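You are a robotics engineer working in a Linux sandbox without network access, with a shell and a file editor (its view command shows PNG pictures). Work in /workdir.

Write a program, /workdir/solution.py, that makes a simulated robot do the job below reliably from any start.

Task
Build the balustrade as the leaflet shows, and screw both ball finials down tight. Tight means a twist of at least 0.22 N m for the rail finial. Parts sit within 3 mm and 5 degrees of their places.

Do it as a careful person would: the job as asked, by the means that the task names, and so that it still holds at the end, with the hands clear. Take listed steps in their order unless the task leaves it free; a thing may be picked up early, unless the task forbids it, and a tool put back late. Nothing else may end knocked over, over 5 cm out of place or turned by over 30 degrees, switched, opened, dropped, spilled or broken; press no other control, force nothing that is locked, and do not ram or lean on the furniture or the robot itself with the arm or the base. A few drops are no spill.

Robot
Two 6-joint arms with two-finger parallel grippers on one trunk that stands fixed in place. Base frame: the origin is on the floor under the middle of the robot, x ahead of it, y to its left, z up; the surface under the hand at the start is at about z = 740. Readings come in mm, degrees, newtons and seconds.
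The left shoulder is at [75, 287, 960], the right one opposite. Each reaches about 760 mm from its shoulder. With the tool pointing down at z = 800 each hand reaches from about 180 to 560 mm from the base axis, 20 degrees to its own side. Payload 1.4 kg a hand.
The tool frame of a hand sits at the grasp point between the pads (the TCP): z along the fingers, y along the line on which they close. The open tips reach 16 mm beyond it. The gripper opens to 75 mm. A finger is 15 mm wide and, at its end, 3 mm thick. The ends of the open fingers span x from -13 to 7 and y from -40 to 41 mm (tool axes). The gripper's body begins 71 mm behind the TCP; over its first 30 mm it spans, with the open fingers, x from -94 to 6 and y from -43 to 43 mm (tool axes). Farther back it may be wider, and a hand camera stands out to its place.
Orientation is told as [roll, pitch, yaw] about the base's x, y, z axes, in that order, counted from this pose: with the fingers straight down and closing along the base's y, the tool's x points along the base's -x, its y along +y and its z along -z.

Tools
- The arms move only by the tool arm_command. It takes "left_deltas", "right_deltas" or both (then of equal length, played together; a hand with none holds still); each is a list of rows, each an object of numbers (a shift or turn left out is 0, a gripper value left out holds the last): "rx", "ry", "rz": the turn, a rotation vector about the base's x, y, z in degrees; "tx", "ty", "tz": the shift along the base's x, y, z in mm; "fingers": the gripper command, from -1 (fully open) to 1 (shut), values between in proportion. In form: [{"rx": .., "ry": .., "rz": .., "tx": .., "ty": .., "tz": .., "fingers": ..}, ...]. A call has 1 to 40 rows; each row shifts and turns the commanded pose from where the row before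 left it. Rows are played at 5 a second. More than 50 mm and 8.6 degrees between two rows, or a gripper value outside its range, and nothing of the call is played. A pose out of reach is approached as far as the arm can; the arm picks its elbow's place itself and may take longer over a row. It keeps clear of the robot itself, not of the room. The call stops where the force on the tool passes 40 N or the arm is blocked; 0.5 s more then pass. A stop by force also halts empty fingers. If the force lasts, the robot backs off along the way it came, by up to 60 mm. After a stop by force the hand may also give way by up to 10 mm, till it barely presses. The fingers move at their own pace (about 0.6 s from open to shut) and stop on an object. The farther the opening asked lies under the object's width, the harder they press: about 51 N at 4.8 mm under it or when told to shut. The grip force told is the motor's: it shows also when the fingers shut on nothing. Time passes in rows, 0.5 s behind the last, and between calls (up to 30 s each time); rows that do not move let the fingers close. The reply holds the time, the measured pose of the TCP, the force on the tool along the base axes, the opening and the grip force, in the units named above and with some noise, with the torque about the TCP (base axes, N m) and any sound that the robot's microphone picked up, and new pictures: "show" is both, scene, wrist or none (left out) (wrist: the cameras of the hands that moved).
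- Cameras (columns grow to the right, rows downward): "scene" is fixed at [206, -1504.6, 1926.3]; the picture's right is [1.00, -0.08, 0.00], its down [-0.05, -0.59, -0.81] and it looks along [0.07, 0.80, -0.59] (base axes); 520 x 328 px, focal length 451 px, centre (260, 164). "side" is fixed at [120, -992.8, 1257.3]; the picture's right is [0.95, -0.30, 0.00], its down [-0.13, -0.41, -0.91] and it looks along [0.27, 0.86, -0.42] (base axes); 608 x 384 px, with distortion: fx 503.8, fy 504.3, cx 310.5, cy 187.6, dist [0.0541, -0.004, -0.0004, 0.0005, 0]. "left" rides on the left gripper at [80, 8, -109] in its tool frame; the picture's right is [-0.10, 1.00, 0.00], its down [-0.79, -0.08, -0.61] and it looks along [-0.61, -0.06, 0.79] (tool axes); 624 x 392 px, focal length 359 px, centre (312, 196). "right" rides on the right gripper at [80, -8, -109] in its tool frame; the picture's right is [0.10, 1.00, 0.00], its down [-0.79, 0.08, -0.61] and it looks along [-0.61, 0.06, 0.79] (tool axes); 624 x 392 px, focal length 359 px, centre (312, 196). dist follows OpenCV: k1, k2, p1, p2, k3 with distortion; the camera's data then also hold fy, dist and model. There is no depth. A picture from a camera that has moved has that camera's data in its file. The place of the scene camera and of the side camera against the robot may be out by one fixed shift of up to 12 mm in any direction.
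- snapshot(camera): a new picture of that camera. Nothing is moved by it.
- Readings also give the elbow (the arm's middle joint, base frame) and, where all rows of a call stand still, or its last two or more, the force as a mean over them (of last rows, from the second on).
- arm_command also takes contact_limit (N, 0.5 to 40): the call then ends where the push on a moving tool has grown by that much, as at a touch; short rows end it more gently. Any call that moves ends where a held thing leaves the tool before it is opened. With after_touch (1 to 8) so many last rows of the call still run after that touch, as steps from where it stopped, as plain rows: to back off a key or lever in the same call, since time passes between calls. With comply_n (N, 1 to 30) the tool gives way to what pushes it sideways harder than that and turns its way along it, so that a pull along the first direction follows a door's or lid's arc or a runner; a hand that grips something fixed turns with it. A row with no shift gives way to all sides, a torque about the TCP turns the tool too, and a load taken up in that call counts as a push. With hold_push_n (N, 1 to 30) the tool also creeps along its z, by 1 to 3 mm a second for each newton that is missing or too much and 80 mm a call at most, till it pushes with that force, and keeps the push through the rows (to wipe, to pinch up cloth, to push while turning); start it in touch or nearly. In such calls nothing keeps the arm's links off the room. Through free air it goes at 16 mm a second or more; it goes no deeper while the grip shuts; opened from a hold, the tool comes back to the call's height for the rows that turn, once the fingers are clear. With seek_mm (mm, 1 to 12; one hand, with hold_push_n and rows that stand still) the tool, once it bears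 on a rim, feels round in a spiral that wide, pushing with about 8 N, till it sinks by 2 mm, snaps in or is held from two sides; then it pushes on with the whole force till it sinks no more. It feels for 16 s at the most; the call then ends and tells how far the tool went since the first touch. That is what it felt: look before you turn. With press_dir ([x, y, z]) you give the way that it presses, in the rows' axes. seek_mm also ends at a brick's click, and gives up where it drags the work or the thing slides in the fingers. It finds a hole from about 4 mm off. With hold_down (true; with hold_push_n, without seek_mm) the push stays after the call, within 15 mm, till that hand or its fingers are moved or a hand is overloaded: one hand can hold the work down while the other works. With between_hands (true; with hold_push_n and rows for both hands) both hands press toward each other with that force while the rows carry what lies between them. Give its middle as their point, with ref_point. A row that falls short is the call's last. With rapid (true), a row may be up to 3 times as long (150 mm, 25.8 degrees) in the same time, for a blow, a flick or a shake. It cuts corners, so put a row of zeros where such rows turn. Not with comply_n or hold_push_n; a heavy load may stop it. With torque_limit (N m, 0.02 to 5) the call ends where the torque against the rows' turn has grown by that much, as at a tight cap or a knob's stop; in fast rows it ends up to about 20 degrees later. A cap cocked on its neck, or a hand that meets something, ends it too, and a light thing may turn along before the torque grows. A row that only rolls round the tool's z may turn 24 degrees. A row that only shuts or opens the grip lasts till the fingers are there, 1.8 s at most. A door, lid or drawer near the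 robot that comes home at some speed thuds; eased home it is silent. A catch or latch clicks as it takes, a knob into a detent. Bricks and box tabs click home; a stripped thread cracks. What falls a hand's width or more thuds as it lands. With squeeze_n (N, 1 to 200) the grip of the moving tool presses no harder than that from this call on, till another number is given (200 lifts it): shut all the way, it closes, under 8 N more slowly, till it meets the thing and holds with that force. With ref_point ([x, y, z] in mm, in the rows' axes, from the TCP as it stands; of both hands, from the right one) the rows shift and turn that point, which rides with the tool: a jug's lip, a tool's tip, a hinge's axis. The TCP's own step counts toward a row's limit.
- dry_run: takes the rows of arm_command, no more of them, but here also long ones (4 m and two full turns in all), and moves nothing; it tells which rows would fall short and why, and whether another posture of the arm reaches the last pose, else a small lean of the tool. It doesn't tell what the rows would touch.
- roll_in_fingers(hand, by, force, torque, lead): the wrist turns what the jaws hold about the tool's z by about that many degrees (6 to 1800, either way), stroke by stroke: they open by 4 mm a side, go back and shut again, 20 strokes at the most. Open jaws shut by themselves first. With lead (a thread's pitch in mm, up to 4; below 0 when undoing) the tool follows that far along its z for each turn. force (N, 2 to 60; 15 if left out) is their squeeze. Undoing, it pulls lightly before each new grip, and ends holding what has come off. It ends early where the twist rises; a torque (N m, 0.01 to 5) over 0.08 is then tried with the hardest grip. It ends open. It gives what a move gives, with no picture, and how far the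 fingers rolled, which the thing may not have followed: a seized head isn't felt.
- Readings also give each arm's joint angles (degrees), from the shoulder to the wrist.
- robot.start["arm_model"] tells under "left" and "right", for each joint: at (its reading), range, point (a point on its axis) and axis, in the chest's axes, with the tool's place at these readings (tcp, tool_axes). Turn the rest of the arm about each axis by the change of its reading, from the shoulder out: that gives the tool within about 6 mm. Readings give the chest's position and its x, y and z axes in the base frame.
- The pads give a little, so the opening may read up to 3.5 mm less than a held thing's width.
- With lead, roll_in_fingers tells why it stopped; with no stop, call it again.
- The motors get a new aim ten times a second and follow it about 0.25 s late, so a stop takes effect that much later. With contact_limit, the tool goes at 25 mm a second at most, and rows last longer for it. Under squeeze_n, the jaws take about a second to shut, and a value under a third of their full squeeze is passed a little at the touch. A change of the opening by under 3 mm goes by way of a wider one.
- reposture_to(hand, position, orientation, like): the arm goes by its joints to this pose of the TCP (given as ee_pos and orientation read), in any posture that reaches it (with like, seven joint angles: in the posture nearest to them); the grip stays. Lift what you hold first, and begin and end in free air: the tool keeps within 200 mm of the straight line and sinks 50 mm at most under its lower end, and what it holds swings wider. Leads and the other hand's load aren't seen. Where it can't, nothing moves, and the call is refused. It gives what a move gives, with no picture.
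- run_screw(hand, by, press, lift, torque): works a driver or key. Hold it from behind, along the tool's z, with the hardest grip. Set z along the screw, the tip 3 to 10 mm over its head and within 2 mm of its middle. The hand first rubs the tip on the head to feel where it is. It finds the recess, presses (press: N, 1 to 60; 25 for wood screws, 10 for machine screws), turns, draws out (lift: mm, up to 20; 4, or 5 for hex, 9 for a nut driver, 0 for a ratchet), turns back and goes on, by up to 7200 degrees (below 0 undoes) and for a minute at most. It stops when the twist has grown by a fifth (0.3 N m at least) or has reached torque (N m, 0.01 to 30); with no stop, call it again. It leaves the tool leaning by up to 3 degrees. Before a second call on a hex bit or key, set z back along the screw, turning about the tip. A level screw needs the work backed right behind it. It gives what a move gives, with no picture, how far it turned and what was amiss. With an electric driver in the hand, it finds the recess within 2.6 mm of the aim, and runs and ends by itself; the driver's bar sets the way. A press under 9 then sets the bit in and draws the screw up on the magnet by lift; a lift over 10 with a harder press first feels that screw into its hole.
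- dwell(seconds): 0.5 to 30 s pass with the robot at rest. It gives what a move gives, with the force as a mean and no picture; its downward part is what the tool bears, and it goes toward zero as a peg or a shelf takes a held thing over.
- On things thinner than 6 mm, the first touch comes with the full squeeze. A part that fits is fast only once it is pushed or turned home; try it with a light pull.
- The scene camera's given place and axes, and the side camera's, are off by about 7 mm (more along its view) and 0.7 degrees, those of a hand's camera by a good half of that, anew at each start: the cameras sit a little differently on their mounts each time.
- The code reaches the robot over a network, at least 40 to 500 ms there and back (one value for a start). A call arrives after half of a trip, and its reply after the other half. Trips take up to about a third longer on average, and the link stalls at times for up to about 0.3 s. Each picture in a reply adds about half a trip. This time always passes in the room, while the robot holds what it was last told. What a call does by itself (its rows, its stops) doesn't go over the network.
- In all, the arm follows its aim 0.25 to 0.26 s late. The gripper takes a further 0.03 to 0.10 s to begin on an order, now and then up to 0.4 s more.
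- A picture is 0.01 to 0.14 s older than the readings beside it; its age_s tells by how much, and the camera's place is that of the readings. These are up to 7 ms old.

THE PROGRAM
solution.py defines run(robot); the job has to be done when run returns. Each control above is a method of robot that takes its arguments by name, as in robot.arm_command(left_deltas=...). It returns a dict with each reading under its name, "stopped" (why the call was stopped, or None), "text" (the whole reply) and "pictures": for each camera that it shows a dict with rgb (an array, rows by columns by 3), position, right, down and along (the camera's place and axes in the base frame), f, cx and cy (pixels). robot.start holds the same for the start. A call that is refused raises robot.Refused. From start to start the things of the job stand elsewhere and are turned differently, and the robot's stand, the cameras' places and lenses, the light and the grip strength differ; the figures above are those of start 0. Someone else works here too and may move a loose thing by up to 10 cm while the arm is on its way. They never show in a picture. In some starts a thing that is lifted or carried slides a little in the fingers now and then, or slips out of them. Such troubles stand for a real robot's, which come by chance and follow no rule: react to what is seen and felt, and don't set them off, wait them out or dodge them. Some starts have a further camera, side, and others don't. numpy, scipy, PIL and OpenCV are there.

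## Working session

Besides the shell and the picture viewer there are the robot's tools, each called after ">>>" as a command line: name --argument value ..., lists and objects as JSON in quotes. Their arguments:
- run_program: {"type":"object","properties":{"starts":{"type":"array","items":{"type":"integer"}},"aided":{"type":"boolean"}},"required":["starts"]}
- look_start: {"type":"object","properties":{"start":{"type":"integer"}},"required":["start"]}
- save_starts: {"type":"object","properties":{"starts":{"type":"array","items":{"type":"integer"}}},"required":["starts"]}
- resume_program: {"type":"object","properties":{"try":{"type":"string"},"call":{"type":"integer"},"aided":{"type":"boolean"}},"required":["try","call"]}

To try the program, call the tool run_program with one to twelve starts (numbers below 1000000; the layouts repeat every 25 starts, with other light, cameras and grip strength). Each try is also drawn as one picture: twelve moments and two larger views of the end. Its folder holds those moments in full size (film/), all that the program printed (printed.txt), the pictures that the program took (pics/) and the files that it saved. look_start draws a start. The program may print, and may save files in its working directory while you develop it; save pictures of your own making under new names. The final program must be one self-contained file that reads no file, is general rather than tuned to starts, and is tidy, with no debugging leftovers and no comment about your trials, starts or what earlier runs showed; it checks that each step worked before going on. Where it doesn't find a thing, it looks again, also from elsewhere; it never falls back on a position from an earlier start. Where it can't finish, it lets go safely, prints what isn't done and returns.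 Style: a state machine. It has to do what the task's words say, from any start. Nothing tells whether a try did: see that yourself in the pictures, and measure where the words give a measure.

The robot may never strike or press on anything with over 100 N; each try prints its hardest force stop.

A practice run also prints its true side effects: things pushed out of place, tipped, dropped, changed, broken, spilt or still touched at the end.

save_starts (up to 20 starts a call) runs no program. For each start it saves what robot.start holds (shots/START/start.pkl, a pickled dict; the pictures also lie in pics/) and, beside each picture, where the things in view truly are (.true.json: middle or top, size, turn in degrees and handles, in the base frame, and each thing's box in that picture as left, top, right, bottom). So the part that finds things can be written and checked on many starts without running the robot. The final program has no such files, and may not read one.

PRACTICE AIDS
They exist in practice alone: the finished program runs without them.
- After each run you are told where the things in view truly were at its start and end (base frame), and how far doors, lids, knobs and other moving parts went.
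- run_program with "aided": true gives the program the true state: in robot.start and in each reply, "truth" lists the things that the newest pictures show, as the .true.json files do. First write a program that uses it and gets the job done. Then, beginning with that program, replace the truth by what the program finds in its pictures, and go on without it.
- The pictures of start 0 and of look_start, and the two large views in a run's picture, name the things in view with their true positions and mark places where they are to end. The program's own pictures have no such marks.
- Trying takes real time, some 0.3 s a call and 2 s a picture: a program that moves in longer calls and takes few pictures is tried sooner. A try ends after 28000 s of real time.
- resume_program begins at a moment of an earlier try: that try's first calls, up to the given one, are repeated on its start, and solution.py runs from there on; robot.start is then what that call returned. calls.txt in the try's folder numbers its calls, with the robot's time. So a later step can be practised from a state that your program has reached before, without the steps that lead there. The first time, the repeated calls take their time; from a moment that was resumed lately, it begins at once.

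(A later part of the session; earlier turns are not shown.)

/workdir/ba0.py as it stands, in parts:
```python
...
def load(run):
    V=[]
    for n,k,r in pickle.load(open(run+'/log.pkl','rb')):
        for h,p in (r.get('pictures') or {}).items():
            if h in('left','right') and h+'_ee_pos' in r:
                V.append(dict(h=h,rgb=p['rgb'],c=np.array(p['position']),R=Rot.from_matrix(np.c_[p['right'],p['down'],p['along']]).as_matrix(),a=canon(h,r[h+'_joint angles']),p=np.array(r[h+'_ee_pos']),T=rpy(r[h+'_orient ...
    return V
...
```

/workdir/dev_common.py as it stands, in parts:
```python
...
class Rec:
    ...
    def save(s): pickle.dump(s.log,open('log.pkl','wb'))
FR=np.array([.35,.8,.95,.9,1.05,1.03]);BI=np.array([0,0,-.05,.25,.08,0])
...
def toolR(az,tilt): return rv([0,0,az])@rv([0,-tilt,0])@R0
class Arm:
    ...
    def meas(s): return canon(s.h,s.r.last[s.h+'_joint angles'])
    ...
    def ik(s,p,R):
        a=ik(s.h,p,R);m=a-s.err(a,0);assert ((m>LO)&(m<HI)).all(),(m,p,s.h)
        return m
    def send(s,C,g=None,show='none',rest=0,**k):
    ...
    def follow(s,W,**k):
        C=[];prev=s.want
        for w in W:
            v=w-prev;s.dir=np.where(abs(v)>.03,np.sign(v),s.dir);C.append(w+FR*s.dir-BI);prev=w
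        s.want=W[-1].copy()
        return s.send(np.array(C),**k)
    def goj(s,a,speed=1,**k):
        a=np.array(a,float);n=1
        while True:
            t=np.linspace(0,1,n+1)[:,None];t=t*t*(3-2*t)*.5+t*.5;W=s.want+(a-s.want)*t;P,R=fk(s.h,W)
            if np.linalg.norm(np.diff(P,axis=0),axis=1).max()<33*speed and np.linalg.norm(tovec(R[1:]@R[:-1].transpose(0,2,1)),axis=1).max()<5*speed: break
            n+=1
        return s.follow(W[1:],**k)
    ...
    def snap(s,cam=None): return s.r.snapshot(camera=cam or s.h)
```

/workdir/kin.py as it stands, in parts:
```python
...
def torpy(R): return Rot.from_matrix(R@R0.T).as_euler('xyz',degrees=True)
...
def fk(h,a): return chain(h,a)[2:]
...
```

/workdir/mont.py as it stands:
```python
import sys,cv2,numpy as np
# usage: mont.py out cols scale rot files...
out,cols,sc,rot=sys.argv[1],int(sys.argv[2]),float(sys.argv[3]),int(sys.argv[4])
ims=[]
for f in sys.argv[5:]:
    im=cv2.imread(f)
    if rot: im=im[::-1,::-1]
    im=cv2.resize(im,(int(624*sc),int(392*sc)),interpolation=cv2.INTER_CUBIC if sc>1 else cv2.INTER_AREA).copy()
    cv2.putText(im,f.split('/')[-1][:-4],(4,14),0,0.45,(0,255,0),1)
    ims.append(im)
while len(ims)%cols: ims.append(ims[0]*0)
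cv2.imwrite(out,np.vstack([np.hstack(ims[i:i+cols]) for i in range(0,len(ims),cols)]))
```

```bash
cd /workdir; python3 -c "
import pickle
L=pickle.load(open('runs/005_start2/log.pkl','rb'))
print(len(L))
for i in (30,31,32):
    n,k,r=L[i]; print(n,{a:b for a,b in k.items() if 'deltas' not in a}); print(r['text']); print(r.get('truth')); print({h:{a:b for a,b in p.items() if a!='rgb'} for h,p in (r.get('pictures') or {}).items()})
import glob
for f in glob.glob('runs/*/log.pkl'):
    for n,k,r in pickle.load(open(f,'rb')):
        if n=='dry_run': print(f,r); break
"; cat shots/0/pics/000_left.true.json | head -c 1200; ls runs/005_start2/pics | head; tail -5 runs/005_start2/calls.txt | cut -c1-300
```

```text
162
arm_command {'show': 'none', 'cmd': array([-60.35,  -4.2 , -10.9 ,  -9.35,  -1.13,  -1.03]), 'h': 'right'}
clock: 91.7
left_ee_pos: [335.3, 39.4, 1008.8]
left_orientation: [3.0, -48.0, -94.3]
left_ft_force: [2.7, -1.2, 0.9]
left_moment: [0.09, 0.02, 0.04]
left_finger_gap: 21.7
left_finger_force: 57.8
left_joint angles: [31.3, 2.4, 0.0, 102.9, 44.8, 50.4, -50.7]
left_elbow: [87.0, 284.0, 1224.0]
right_ee_pos: [284.1, -595.7, 1104.2]
right_orientation: [-7.3, -23.5, -61.0]
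right_ft_force: [-0.2, 0.7, -2.1]
right_moment: [-0.03, -0.06, 0.06]
right_finger_gap: 0.0
right_finger_force: 44.4
right_joint angles: [-48.8, 19.5, 0.0, 52.4, 86.5, 101.9, 11.3]
right_elbow: [131.1, -380.9, 1208.9]
right hand out of reach, approached as far as the arm can: row 31 (row 31: joint 4 at its end (1 is at the shoulder); short by 7.0 mm and 2.0 degrees)
right joints allow a turn about the tool's z of: [110.0, -130.0]
chest position: [0.1, -0.1, 960.0]
chest axes: [[1.0, 0.0, 0.0], [0.0, 1.0, 0.0], [0.0, 0.0, 1.0]]
[{'name': 'balustrade base', 'centre': [515.0, -37.0, 844.0], 'size': [316.0, 130.0, 209.0], 'yaw': -91.0, 'tilt': 0, 'foot_top_z': [740.0, 949.0]}, {'name': 'post foot cover', 'centre': [586.0, 258.0, 749.0], 'size': [50.0, 50.0, 18.0], 'yaw': -110.0, 'tilt': 0, 'foot_top_z': [740.0, 758.0]}, {'name': 'post foot cover', 'centre': [386.0, 70.0, 749.0], 'size': [50.0, 50.0, 18.0], 'yaw': -48.0, 'tilt': 0, 'foot_top_z': [740.0, 758.0]}, {'name': 'plain baluster', 'centre': [498.0, 355.0, 837.0], 'size': [12.0, 12.0, 164.0], 'yaw': -88.0, 'tilt': 0, 'foot_top_z': [755.0, 919.0]}, {'name': 'plain baluster', 'centre': [500.0, 295.0, 837.0], 'size': [12.0, 12.0, 164.0], 'yaw': -88.0, 'tilt': 0, 'foot_top_z': [755.0, 919.0]}, {'name': 'plain baluster', 'centre': [501.0, 235.0, 837.0], 'size': [12.0, 12.0, 164.0], 'yaw': -88.0, 'tilt': 0, 'foot_top_z': [755.0, 919.0]}, {'name': 'baluster sleeve', 'centre': [578.0, 327.0, 763.0], 'size': [23.0, 23.0, 46.0], 'yaw': 3.0, 'tilt': 0, 'foot_top_z': [740.0, 786.0]}, {'name': 'baluster cup', 'centre': [410.0, 273.0, 770.0], 'size': [38.0, 38.0, 30.0], 'yaw': -93.0, 'tilt': 0, 'foot_top_z': [755.0, 785.0]}, {'name': 'baluster sleeve', 'centre': [330.0, 35.0, 998.0], 'size': [23.0, 23.0, 46.0], 'yaw': 42.0, 'tilt': 48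, 'foot_top_z': [971.0, 1025.0]}, {'name': 'baluster bead', 'centre': [378.0, -191.0, 756.0], 'size': [39.0, 39.0, 33.0], 'yaw': 163.0, 'tilt': 0, 'foot_top_z': [740.0, 773.0]}, {'name': 'baluster bead', 'centre': [578.0, -364.0, 756.0], 'size': [39.0, 39.0, 33.0], 'yaw': -78.0, 'tilt': 0, 'foot_top_z': [740.0, 773.0]}, {'name': 'slim urn', 'centre': [371.0, -274.0, 786.0], 'size': [46.0, 46.0, 62.0], 'yaw': 13.0, 'tilt': 0, 'foot_top_z': [755.0, 817.0]}, {'name': 'top rail', 'centre': [303.0, -28.0, 771.0], 'size': [304.0, 36.0, 18.0], 'yaw': -89.0, 'tilt': 0, 'foot_top_z': [762.0, 780.0]}, {'name': 'finial collar', 'centre': [369.0, -50.0, 746.0], 'size': [35.0, 35.0, 12.0], 'yaw': -81.0, 'tilt': 0, 'foot_top_z': [740.0, 752.0]}, {'name': 'finial collar', 'centre': [381.0, -134.0, 746.0], 'size': [35.0, 35.0, 12.0], 'yaw': -89.0, 'tilt': 0, 'foot_top_z': [740.0, 752.0]}, {'name': 'rail finial', 'centre': [301.0, -364.0, 778.0], 'size': [36.0, 35.0, 46.0], 'yaw': 162.0, 'tilt': 0, 'foot_top_z': [755.0, 801.0]}]
{}
arm_command {'show': 'none', 'cmd': array([-21.68144794,  -1.35815559,  19.72661456, -29.7824899 ,
         1.14465508,   0.70746479]), 'h': 'left'}
clock: 96.3
left_ee_pos: [318.2, 195.3, 958.7]
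left_orientation: [0.1, -10.1, -22.5]
left_ft_force: [2.7, -1.0, 1.0]
left_moment: [-0.07, -0.01, -0.05]
left_finger_gap: 21.6
left_finger_force: 58.2
left_joint angles: [22.2, 1.8, 0.0, 106.6, 61.4, 90.0, -0.3]
left_elbow: [85.9, 289.0, 1223.9]
right_ee_pos: [283.7, -595.7, 1104.2]
right_orientation: [-7.3, -23.5, -61.2]
right_ft_force: [-2.2, 1.2, -0.7]
right_moment: [-0.03, -0.06, 0.08]
right_finger_gap: 0.0
right_finger_force: 44.7
right_joint angles: [-48.8, 19.5, 0.0, 52.4, 86.6, 102.1, 11.6]
right_elbow: [131.1, -380.9, 1208.9]
left joints allow a turn about the tool's z of: [120.0, -120.0]
chest position: [0.1, -0.1, 960.0]
chest axes: [[1.0, 0.0, 0.0], [0.0, 1.0, 0.0], [0.0, 0.0, 1.0]]
[{'name': 'balustrade base', 'centre': [515.0, -37.0, 844.0], 'size': [316.0, 130.0, 209.0], 'yaw': -91.0, 'tilt': 0, 'foot_top_z': [740.0, 949.0]}, {'name': 'post foot cover', 'centre': [586.0, 258.0, 749.0], 'size': [50.0, 50.0, 18.0], 'yaw': -110.0, 'tilt': 0, 'foot_top_z': [740.0, 758.0]}, {'name': 'post foot cover', 'centre': [386.0, 70.0, 749.0], 'size': [50.0, 50.0, 18.0], 'yaw': -48.0, 'tilt': 0, 'foot_top_z': [740.0, 758.0]}, {'name': 'plain baluster', 'centre': [498.0, 355.0, 837.0], 'size': [12.0, 12.0, 164.0], 'yaw': -88.0, 'tilt': 0, 'foot_top_z': [755.0, 919.0]}, {'name': 'plain baluster', 'centre': [500.0, 295.0, 837.0], 'size': [12.0, 12.0, 164.0], 'yaw': -88.0, 'tilt': 0, 'foot_top_z': [755.0, 919.0]}, {'name': 'plain baluster', 'centre': [501.0, 235.0, 837.0], 'size': [12.0, 12.0, 164.0], 'yaw': -88.0, 'tilt': 0, 'foot_top_z': [755.0, 919.0]}, {'name': 'baluster sleeve', 'centre': [578.0, 327.0, 763.0], 'size': [23.0, 23.0, 46.0], 'yaw': 3.0, 'tilt': 0, 'foot_top_z': [740.0, 786.0]}, {'name': 'baluster cup', 'centre': [410.0, 273.0, 770.0], 'size': [38.0, 38.0, 30.0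], 'yaw': -93.0, 'tilt': 0, 'foot_top_z': [755.0, 785.0]}, {'name': 'baluster sleeve', 'centre': [315.0, 194.0, 948.0], 'size': [23.0, 23.0, 46.0], 'yaw': 123.0, 'tilt': 11, 'foot_top_z': [922.0, 973.0]}, {'name': 'baluster bead', 'centre': [378.0, -191.0, 756.0], 'size': [39.0, 39.0, 33.0], 'yaw': 163.0, 'tilt': 0, 'foot_top_z': [740.0, 773.0]}, {'name': 'baluster bead', 'centre': [578.0, -364.0, 756.0], 'size': [39.0, 39.0, 33.0], 'yaw': -78.0, 'tilt': 0, 'foot_top_z': [740.0, 773.0]}, {'name': 'slim urn', 'centre': [371.0, -274.0, 786.0], 'size': [46.0, 46.0, 62.0], 'yaw': 13.0, 'tilt': 0, 'foot_top_z': [755.0, 817.0]}, {'name': 'top rail', 'centre': [303.0, -28.0, 771.0], 'size': [304.0, 36.0, 18.0], 'yaw': -89.0, 'tilt': 0, 'foot_top_z': [762.0, 780.0]}, {'name': 'finial collar', 'centre': [369.0, -50.0, 746.0], 'size': [35.0, 35.0, 12.0], 'yaw': -81.0, 'tilt': 0, 'foot_top_z': [740.0, 752.0]}, {'name': 'finial collar', 'centre': [381.0, -134.0, 746.0], 'size': [35.0, 35.0, 12.0], 'yaw': -89.0, 'tilt': 0, 'foot_top_z': [740.0, 752.0]}, {'name': 'rail finial', 'centre': [301.0, -364.0, 778.0], 'size': [36.0, 35.0, 46.0], 'yaw': 162.0, 'tilt': 0, 'foot_top_z': [755.0, 801.0]}]
{}
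arm_command {'show': 'none', 'cmd': array([-21.4044961 ,  19.78395167,  27.61430485, -47.07161004,
        -1.47707297,   0.48497965]), 'h': 'left'}
clock: 99.0
left_ee_pos: [316.3, 193.3, 837.9]
left_orientation: [-0.8, 1.5, -21.9]
left_ft_force: [0.4, -0.7, 2.1]
left_moment: [0.07, 0.04, -0.02]
left_finger_gap: 21.6
left_finger_force: 57.6
left_joint angles: [22.1, 20.3, 0.0, 114.6, 46.5, 89.2, 0.2]
left_elbow: [163.9, 257.9, 1207.7]
right_ee_pos: [283.6, -595.8, 1104.2]
right_orientation: [-7.3, -23.5, -61.2]
right_ft_force: [-1.5, 1.3, -1.7]
right_moment: [0.0, -0.06, 0.05]
right_finger_gap: 0.0
right_finger_force: 44.1
right_joint angles: [-48.9, 19.5, 0.0, 52.4, 86.6, 102.1, 11.6]
right_elbow: [131.1, -380.9, 1208.9]
left joints allow a turn about the tool's z of: [120.0, -120.0]
chest position: [0.1, -0.1, 960.0]
chest axes: [[1.0, 0.0, 0.0], [0.0, 1.0, 0.0], [0.0, 0.0, 1.0]]
[{'name': 'balustrade base', 'centre': [515.0, -37.0, 844.0], 'size': [316.0, 130.0, 209.0], 'yaw': -91.0, 'tilt': 0, 'foot_top_z': [740.0, 949.0]}, {'name': 'post foot cover', 'centre': [586.0, 258.0, 749.0], 'size': [50.0, 50.0, 18.0], 'yaw': -110.0, 'tilt': 0, 'foot_top_z': [740.0, 758.0]}, {'name': 'post foot cover', 'centre': [386.0, 70.0, 749.0], 'size': [50.0, 50.0, 18.0], 'yaw': -48.0, 'tilt': 0, 'foot_top_z': [740.0, 758.0]}, {'name': 'plain baluster', 'centre': [498.0, 355.0, 837.0], 'size': [12.0, 12.0, 164.0], 'yaw': -88.0, 'tilt': 0, 'foot_top_z': [755.0, 919.0]}, {'name': 'plain baluster', 'centre': [500.0, 295.0, 837.0], 'size': [12.0, 12.0, 164.0], 'yaw': -88.0, 'tilt': 0, 'foot_top_z': [755.0, 919.0]}, {'name': 'plain baluster', 'centre': [501.0, 235.0, 837.0], 'size': [12.0, 12.0, 164.0], 'yaw': -88.0, 'tilt': 0, 'foot_top_z': [755.0, 919.0]}, {'name': 'baluster sleeve', 'centre':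 [578.0, 327.0, 763.0], 'size': [23.0, 23.0, 46.0], 'yaw': 3.0, 'tilt': 0, 'foot_top_z': [740.0, 786.0]}, {'name': 'baluster cup', 'centre': [410.0, 273.0, 770.0], 'size': [38.0, 38.0, 30.0], 'yaw': -93.0, 'tilt': 0, 'foot_top_z': [755.0, 785.0]}, {'name': 'baluster sleeve', 'centre': [313.0, 194.0, 827.0], 'size': [23.0, 23.0, 46.0], 'yaw': 125.0, 'tilt': 0, 'foot_top_z': [804.0, 850.0]}, {'name': 'baluster bead', 'centre': [378.0, -191.0, 756.0], 'size': [39.0, 39.0, 33.0], 'yaw': 163.0, 'tilt': 0, 'foot_top_z': [740.0, 773.0]}, {'name': 'baluster bead', 'centre': [578.0, -364.0, 756.0], 'size': [39.0, 39.0, 33.0], 'yaw': -78.0, 'tilt': 0, 'foot_top_z': [740.0, 773.0]}, {'name': 'slim urn', 'centre': [371.0, -274.0, 786.0], 'size': [46.0, 46.0, 62.0], 'yaw': 13.0, 'tilt': 0, 'foot_top_z': [755.0, 817.0]}, {'name': 'top rail', 'centre': [303.0, -28.0, 771.0], 'size': [304.0, 36.0, 18.0], 'yaw': -89.0, 'tilt': 0, 'foot_top_z': [762.0, 780.0]}, {'name': 'finial collar', 'centre': [369.0, -50.0, 746.0], 'size': [35.0, 35.0, 12.0], 'yaw': -81.0, 'tilt': 0, 'foot_top_z': [740.0, 752.0]}, {'name': 'finial collar', 'centre': [381.0, -134.0, 746.0], 'size': [35.0, 35.0, 12.0], 'yaw': -89.0, 'tilt': 0, 'foot_top_z': [740.0, 752.0]}, {'name': 'rail finial', 'centre': [301.0, -364.0, 778.0], 'size': [36.0, 35.0, 46.0], 'yaw': 162.0, 'tilt': 0, 'foot_top_z': [755.0, 801.0]}]
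{}
runs/004_start2/log.pkl {'stopped': None, 'text': 'left hand would fall short: row 1 (row 1: joint 4 at its end (1 is at the shoulder); short by 751.0 mm and 0.0 degrees; no clear posture reaches the last pose from here)', 'left hand would fall short': 'row 1 (row 1: joint 4 at its end (1 is at the shoulder); short by 751.0 mm and 0.0 degrees; no clear posture reaches the last pose from here)', 'truth': [{'name': 'balustrade base', 'centre': [515.0, -37.0, 844.0], 'size': [316.0, 130.0, 209.0], 'yaw': -91.0, 'tilt': 0, 'foot_top_z': [740.0, 949.0]}, {'name': 'post foot cover', 'centre': [586.0, 258.0, 749.0], 'size': [50.0, 50.0, 18.0], 'yaw': -110.0, 'tilt': 0, 'foot_top_z': [740.0, 758.0]}, {'name': 'post foot cover', 'centre': [386.0, 70.0, 749.0], 'size': [50.0, 50.0, 18.0], 'yaw': -48.0, 'tilt': 0, 'foot_top_z': [740.0, 758.0]}, {'name': 'plain baluster', 'centre': [498.0, 355.0, 837.0], 'size': [12.0, 12.0, 164.0], 'yaw': -88.0, 'tilt': 0, 'foot_top_z': [755.0, 919.0]}, {'name': 'plain baluster', 'centre': [500.0, 295.0, 837.0], 'size': [12.0, 12.0, 164.0], 'yaw': -88.0, 'tilt': 0, 'foot_top_z': [755.0, 919.0]}, {'name': 'plain baluster', 'centre': [501.0, 235.0, 837.0], 'size': [12.0, 12.0, 164.0], 'yaw': -88.0, 'tilt': 0, 'foot_top_z': [755.0, 919.0]}, {'name': 'baluster sleeve', 'centre': [578.0, 327.0, 763.0], 'size': [23.0, 23.0, 46.0], 'yaw': 3.0, 'tilt': 0, 'foot_top_z': [740.0, 786.0]}, {'name': 'baluster cup', 'centre': [410.0, 273.0, 770.0], 'size': [38.0, 38.0, 30.0], 'yaw': -93.0, 'tilt': 0, 'foot_top_z': [755.0, 785.0]}, {'name': 'baluster sleeve', 'centre': [315.0, 194.0, 778.0], 'size': [23.0, 23.0, 46.0], 'yaw': 123.0, 'tilt': 0, 'foot_top_z': [755.0, 801.0]}, {'name': 'baluster bead', 'centre': [378.0, -191.0, 756.0], 'size': [39.0, 39.0, 33.0],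 'yaw': 163.0, 'tilt': 0, 'foot_top_z': [740.0, 773.0]}, {'name': 'baluster bead', 'centre': [578.0, -364.0, 756.0], 'size': [39.0, 39.0, 33.0], 'yaw': -78.0, 'tilt': 0, 'foot_top_z': [740.0, 773.0]}, {'name': 'slim urn', 'centre': [371.0, -274.0, 786.0], 'size': [46.0, 46.0, 62.0], 'yaw': 13.0, 'tilt': 0, 'foot_top_z': [755.0, 817.0]}, {'name': 'top rail', 'centre': [303.0, -28.0, 771.0], 'size': [304.0, 36.0, 18.0], 'yaw': -89.0, 'tilt': 0, 'foot_top_z': [762.0, 780.0]}, {'name': 'finial collar', 'centre': [369.0, -50.0, 746.0], 'size': [35.0, 35.0, 12.0], 'yaw': -81.0, 'tilt': 0, 'foot_top_z': [740.0, 752.0]}, {'name': 'finial collar', 'centre': [381.0, -134.0, 746.0], 'size': [35.0, 35.0, 12.0], 'yaw': -89.0, 'tilt': 0, 'foot_top_z': [740.0, 752.0]}, {'name': 'rail finial', 'centre': [301.0, -364.0, 778.0], 'size': [36.0, 35.0, 46.0], 'yaw': 162.0, 'tilt': 0, 'foot_top_z': [755.0, 801.0]}], 'pictures': {}}
runs/004_start0/log.pkl {'stopped': None, 'text': 'left hand would fall short: row 1 (row 1: joint 4 at its end (1 is at the shoulder); short by 807.0 mm and 0.0 degrees; no clear posture reaches the last pose from here)', 'left hand would fall short': 'row 1 (row 1: joint 4 at its end (1 is at the shoulder); short by 807.0 mm and 0.0 degrees; no clear posture reaches the last pose from here)', 'truth': [{'name': 'balustrade base', 'centre': [389.0, -48.0, 844.0], 'size': [316.0, 130.0, 209.0], 'yaw': 93.0, 'tilt': 0, 'foot_top_z': [740.0, 949.0]}, {'name': 'post foot cover', 'centre': [319.0, 243.0, 764.0], 'size': [50.0, 50.0, 18.0], 'yaw': 120.0, 'tilt': 0, 'foot_top_z': [755.0, 773.0]}, {'name': 'post foot cover', 'centre': [211.0, 284.0, 764.0], 'size': [50.0, 50.0, 18.0], 'yaw': 46.0, 'tilt': 0, 'foot_top_z': [755.0, 773.0]}, {'name': 'plain baluster', 'centre':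 [454.0, 360.0, 837.0], 'size': [12.0, 12.0, 164.0], 'yaw': -85.0, 'tilt': 0, 'foot_top_z': [755.0, 919.0]}, {'name': 'plain baluster', 'centre': [459.0, 300.0, 837.0], 'size': [12.0, 12.0, 164.0], 'yaw': -85.0, 'tilt': 0, 'foot_top_z': [755.0, 919.0]}, {'name': 'plain baluster', 'centre': [464.0, 241.0, 837.0], 'size': [12.0, 12.0, 164.0], 'yaw': -85.0, 'tilt': 0, 'foot_top_z': [755.0, 919.0]}, {'name': 'baluster sleeve', 'centre': [558.0, 90.0, 763.0], 'size': [23.0, 23.0, 46.0], 'yaw': -71.0, 'tilt': 0, 'foot_top_z': [740.0, 786.0]}, {'name': 'baluster cup', 'centre': [313.0, 430.0, 755.0], 'size': [38.0, 38.0, 30.0], 'yaw': -69.0, 'tilt': 0, 'foot_top_z': [740.0, 770.0]}, {'name': 'baluster sleeve', 'centre': [184.0, -18.0, 763.0], 'size': [23.0, 23.0, 46.0], 'yaw': -103.0, 'tilt': 0, 'foot_top_z': [740.0, 786.0]}, {'name': 'baluster bead', 'centre': [522.0, -15.0, 756.0], 'size': [39.0, 39.0, 33.0], 'yaw': -40.0, 'tilt': 0, 'foot_top_z': [740.0, 773.0]}, {'name': 'baluster bead', 'centre': [493.0, -277.0, 771.0], 'size': [39.0, 39.0, 33.0], 'yaw': 75.0, 'tilt': 0, 'foot_top_z': [755.0, 788.0]}, {'name': 'slim urn', 'centre': [482.0, -354.0, 786.0], 'size': [46.0, 46.0, 62.0], 'yaw': 59.0, 'tilt': 0, 'foot_top_z': [755.0, 817.0]}, {'name': 'top rail', 'centre': [258.0, -14.0, 771.0], 'size': [304.0, 36.0, 18.0], 'yaw': -84.0, 'tilt': 0, 'foot_top_z': [762.0, 780.0]}, {'name': 'finial collar', 'centre': [240.0, -275.0, 761.0], 'size': [35.0, 35.0, 12.0], 'yaw': -90.0, 'tilt': 0, 'foot_top_z': [755.0, 767.0]}, {'name': 'finial collar', 'centre': [240.0, -345.0, 761.0], 'size': [35.0, 35.0, 12.0], 'yaw': -90.0, 'tilt': 0, 'foot_top_z': [755.0, 767.0]}, {'name': 'rail finial', 'centre': [367.0, -490.0, 763.0], 'size': [36.0, 35.0, 46.0], 'yaw': -150.0, 'tilt': 0, 'foot_top_z':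 [740.0, 786.0]}], 'pictures': {}}
{"time_s": 0.0, "things": [{"name": "balustrade base", "centre": [389.0, -48.0, 844.0], "size": [316.0, 130.0, 209.0], "yaw": 93.0, "tilt": 0, "foot_top_z": [740.0, 949.0], "box": [0, 99, 307, 301]}, {"name": "post foot cover", "centre": [319.0, 243.0, 764.0], "size": [50.0, 50.0, 18.0], "yaw": 120.0, "tilt": 0, "foot_top_z": [755.0, 773.0], "box": [395, 63, 447, 116]}, {"name": "post foot cover", "centre": [211.0, 284.0, 764.0], "size": [50.0, 50.0, 18.0], "yaw": 46.0, "tilt": 0, "foot_top_z": [755.0, 773.0]}, {"name": "plain baluster", "centre": [454.0, 360.0, 837.0], "size": [12.0, 12.0, 164.0], "yaw": -85.0, "tilt": 0, "foot_top_z": [755.0, 919.0], "box": [511, 190, 611, 287]}, {"name": "plain baluster", "centre": [459.0, 300.0, 837.0], "size": [12.0, 12.0, 164.0], "yaw": -85.0, "tilt": 0, "foot_top_z": [755.0, 919.0]}, {"name": "plain baluster", "centre": [464.0, 241.0, 837.0], "size": [12.0, 12.0, 164.0], "yaw": -85.0, "tilt": 0, "foot_top_z": [755.0, 919.0], "box": [411, 210, 417, 226]}, {"name": "baluster sleeve", "centre": [558.0, 90.0, 763.0], "size": [23.0, 23.0, 46.0], "yaw": -71.0, "tilt": 0, "foot_top_z": [740.0, 786.0], "box": [293, 258, 311, 294]}, {"name": "baluste000_left.json
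000_left.png
000_right.json
000_right.png
000_scene.json
000_scene.png
000_side.json
000_side.png
005_left.json
005_left.png
157 463.6 s arm_command
158 465.6 s arm_command
159 467.6 s arm_command
160 468.6 s arm_command
161 469.4 s arm_command
```

```bash
cd /workdir; python3 mont.py v/m.png 3 0.8 1 $(ls runs/005_start2/pics/0{26,27,28,29,30,31,32,33,34}_*.png 2>/dev/null)
```

```text
(no output)
```

```bash
cd /workdir; cat > e2.py <<'E'
def run(robot):
    robot=Rec(robot)
    try: main(robot)
    finally: robot.save()
def main(robot):
    import time
    cal=pickle.load(open('/workdir/runs/004_start2/cal0.pkl','rb'))
    L,R=[Arm(robot,h,cal) for h in('left','right')]
    k=int(os.getcwd().split('start')[-1]);mode=(k//25)%6;rng=np.random.default_rng(k)
    for A in(L,R):
        a=A.want.copy();a[1:]=[-5,-10,-20,0,0];A.goj(a)
    R.goj([-60,-5,-10,-20,0,0])
    A=L;out=[]
    def rd(): return np.array(robot.last['left_ee_pos'])
    t0=time.time();c0=robot.last['clock']
    a0=ik('left',np.array([400,250,1010.]),toolR(-10,25));A.goj(a0)
    if mode==0:
        for sg in(1,-1):
            A.goj(A.want+sg*np.array([3,3,-3,3,3,3]))
            for i in range(25):
                A.send((A.cmd+sg*.1*np.array([1,1,-1,1,1,1]))[None]);out.append(np.r_[A.cmd-a0,A.meas()-a0])
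        for i in range(4): robot.dwell(seconds=3);out.append(np.r_[A.cmd-a0,A.meas()-a0])
    if mode in(1,2):
        for i in range(25):
            a=a0+rng.uniform(-6,6,6);A.goj(a);e0=A.meas()-a;p0=rd()-fk('left',a)[0]
            n=16;amp=np.linspace(2.2,.7,n) if mode==1 else np.repeat(np.linspace(1.8,.7,n//2+4),2)
            sg=(-1.)**np.arange(n) if mode==1 else (-1.)**(np.arange(len(amp))//2)
            C=a-BI+(amp*sg)[:,None]*FR*[1,1,-1,1,1,1]
            A.send(np.vstack([C,a-BI]));A.dir*=0;out.append(np.r_[e0,p0,A.meas()-a,rd()-fk('left',a)[0]])
    if mode==3:
        for i in range(8):
            a=a0+rng.uniform(-6,6,6);d=np.array([2,2,-2,2,2,2.])
            for j in range(5):
                A.goj(a-d);A.follow(a-d*np.linspace(1,0,6)[1:,None]);out.append(np.r_[A.meas()-a,rd()-fk('left',a)[0]])
    if mode==4:
        for i in range(8):
            a=a0+rng.uniform(-10,10,6);p,T=fk('left',a);c=robot.last['clock']
            r=robot.reposture_to(hand='left',position=p.tolist(),orientation=torpy(T).tolist());A.cmd=a.copy();A.want=a.copy()
            out.append(np.r_[r['clock']-c,A.meas()-a])
            r=robot.reposture_to(hand='left',position=p.tolist(),orientation=torpy(T).tolist());out.append(np.r_[r['clock']-c,A.meas()-a])
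            d=np.array([3,3,-3,3,3,3.]);A.send(a+d*np.array([.5,1])[:,None]);e1=A.meas()-A.cmd;A.send(a+d*np.array([.5,0,-.5,-1])[:,None]);out.append(np.r_[0,(e1+A.meas()-A.cmd)/2])
        print(r['text'])
    if mode==5:
        for i in range(40):
            A.snap()
    print(mode,'real',time.time()-t0,'sim',robot.last['clock']-c0,len(robot.log))
    np.save('out.npy',np.array(out))
E
cat kin.py dev_common.py e2.py > solution.py
```

```text
(no output)
```

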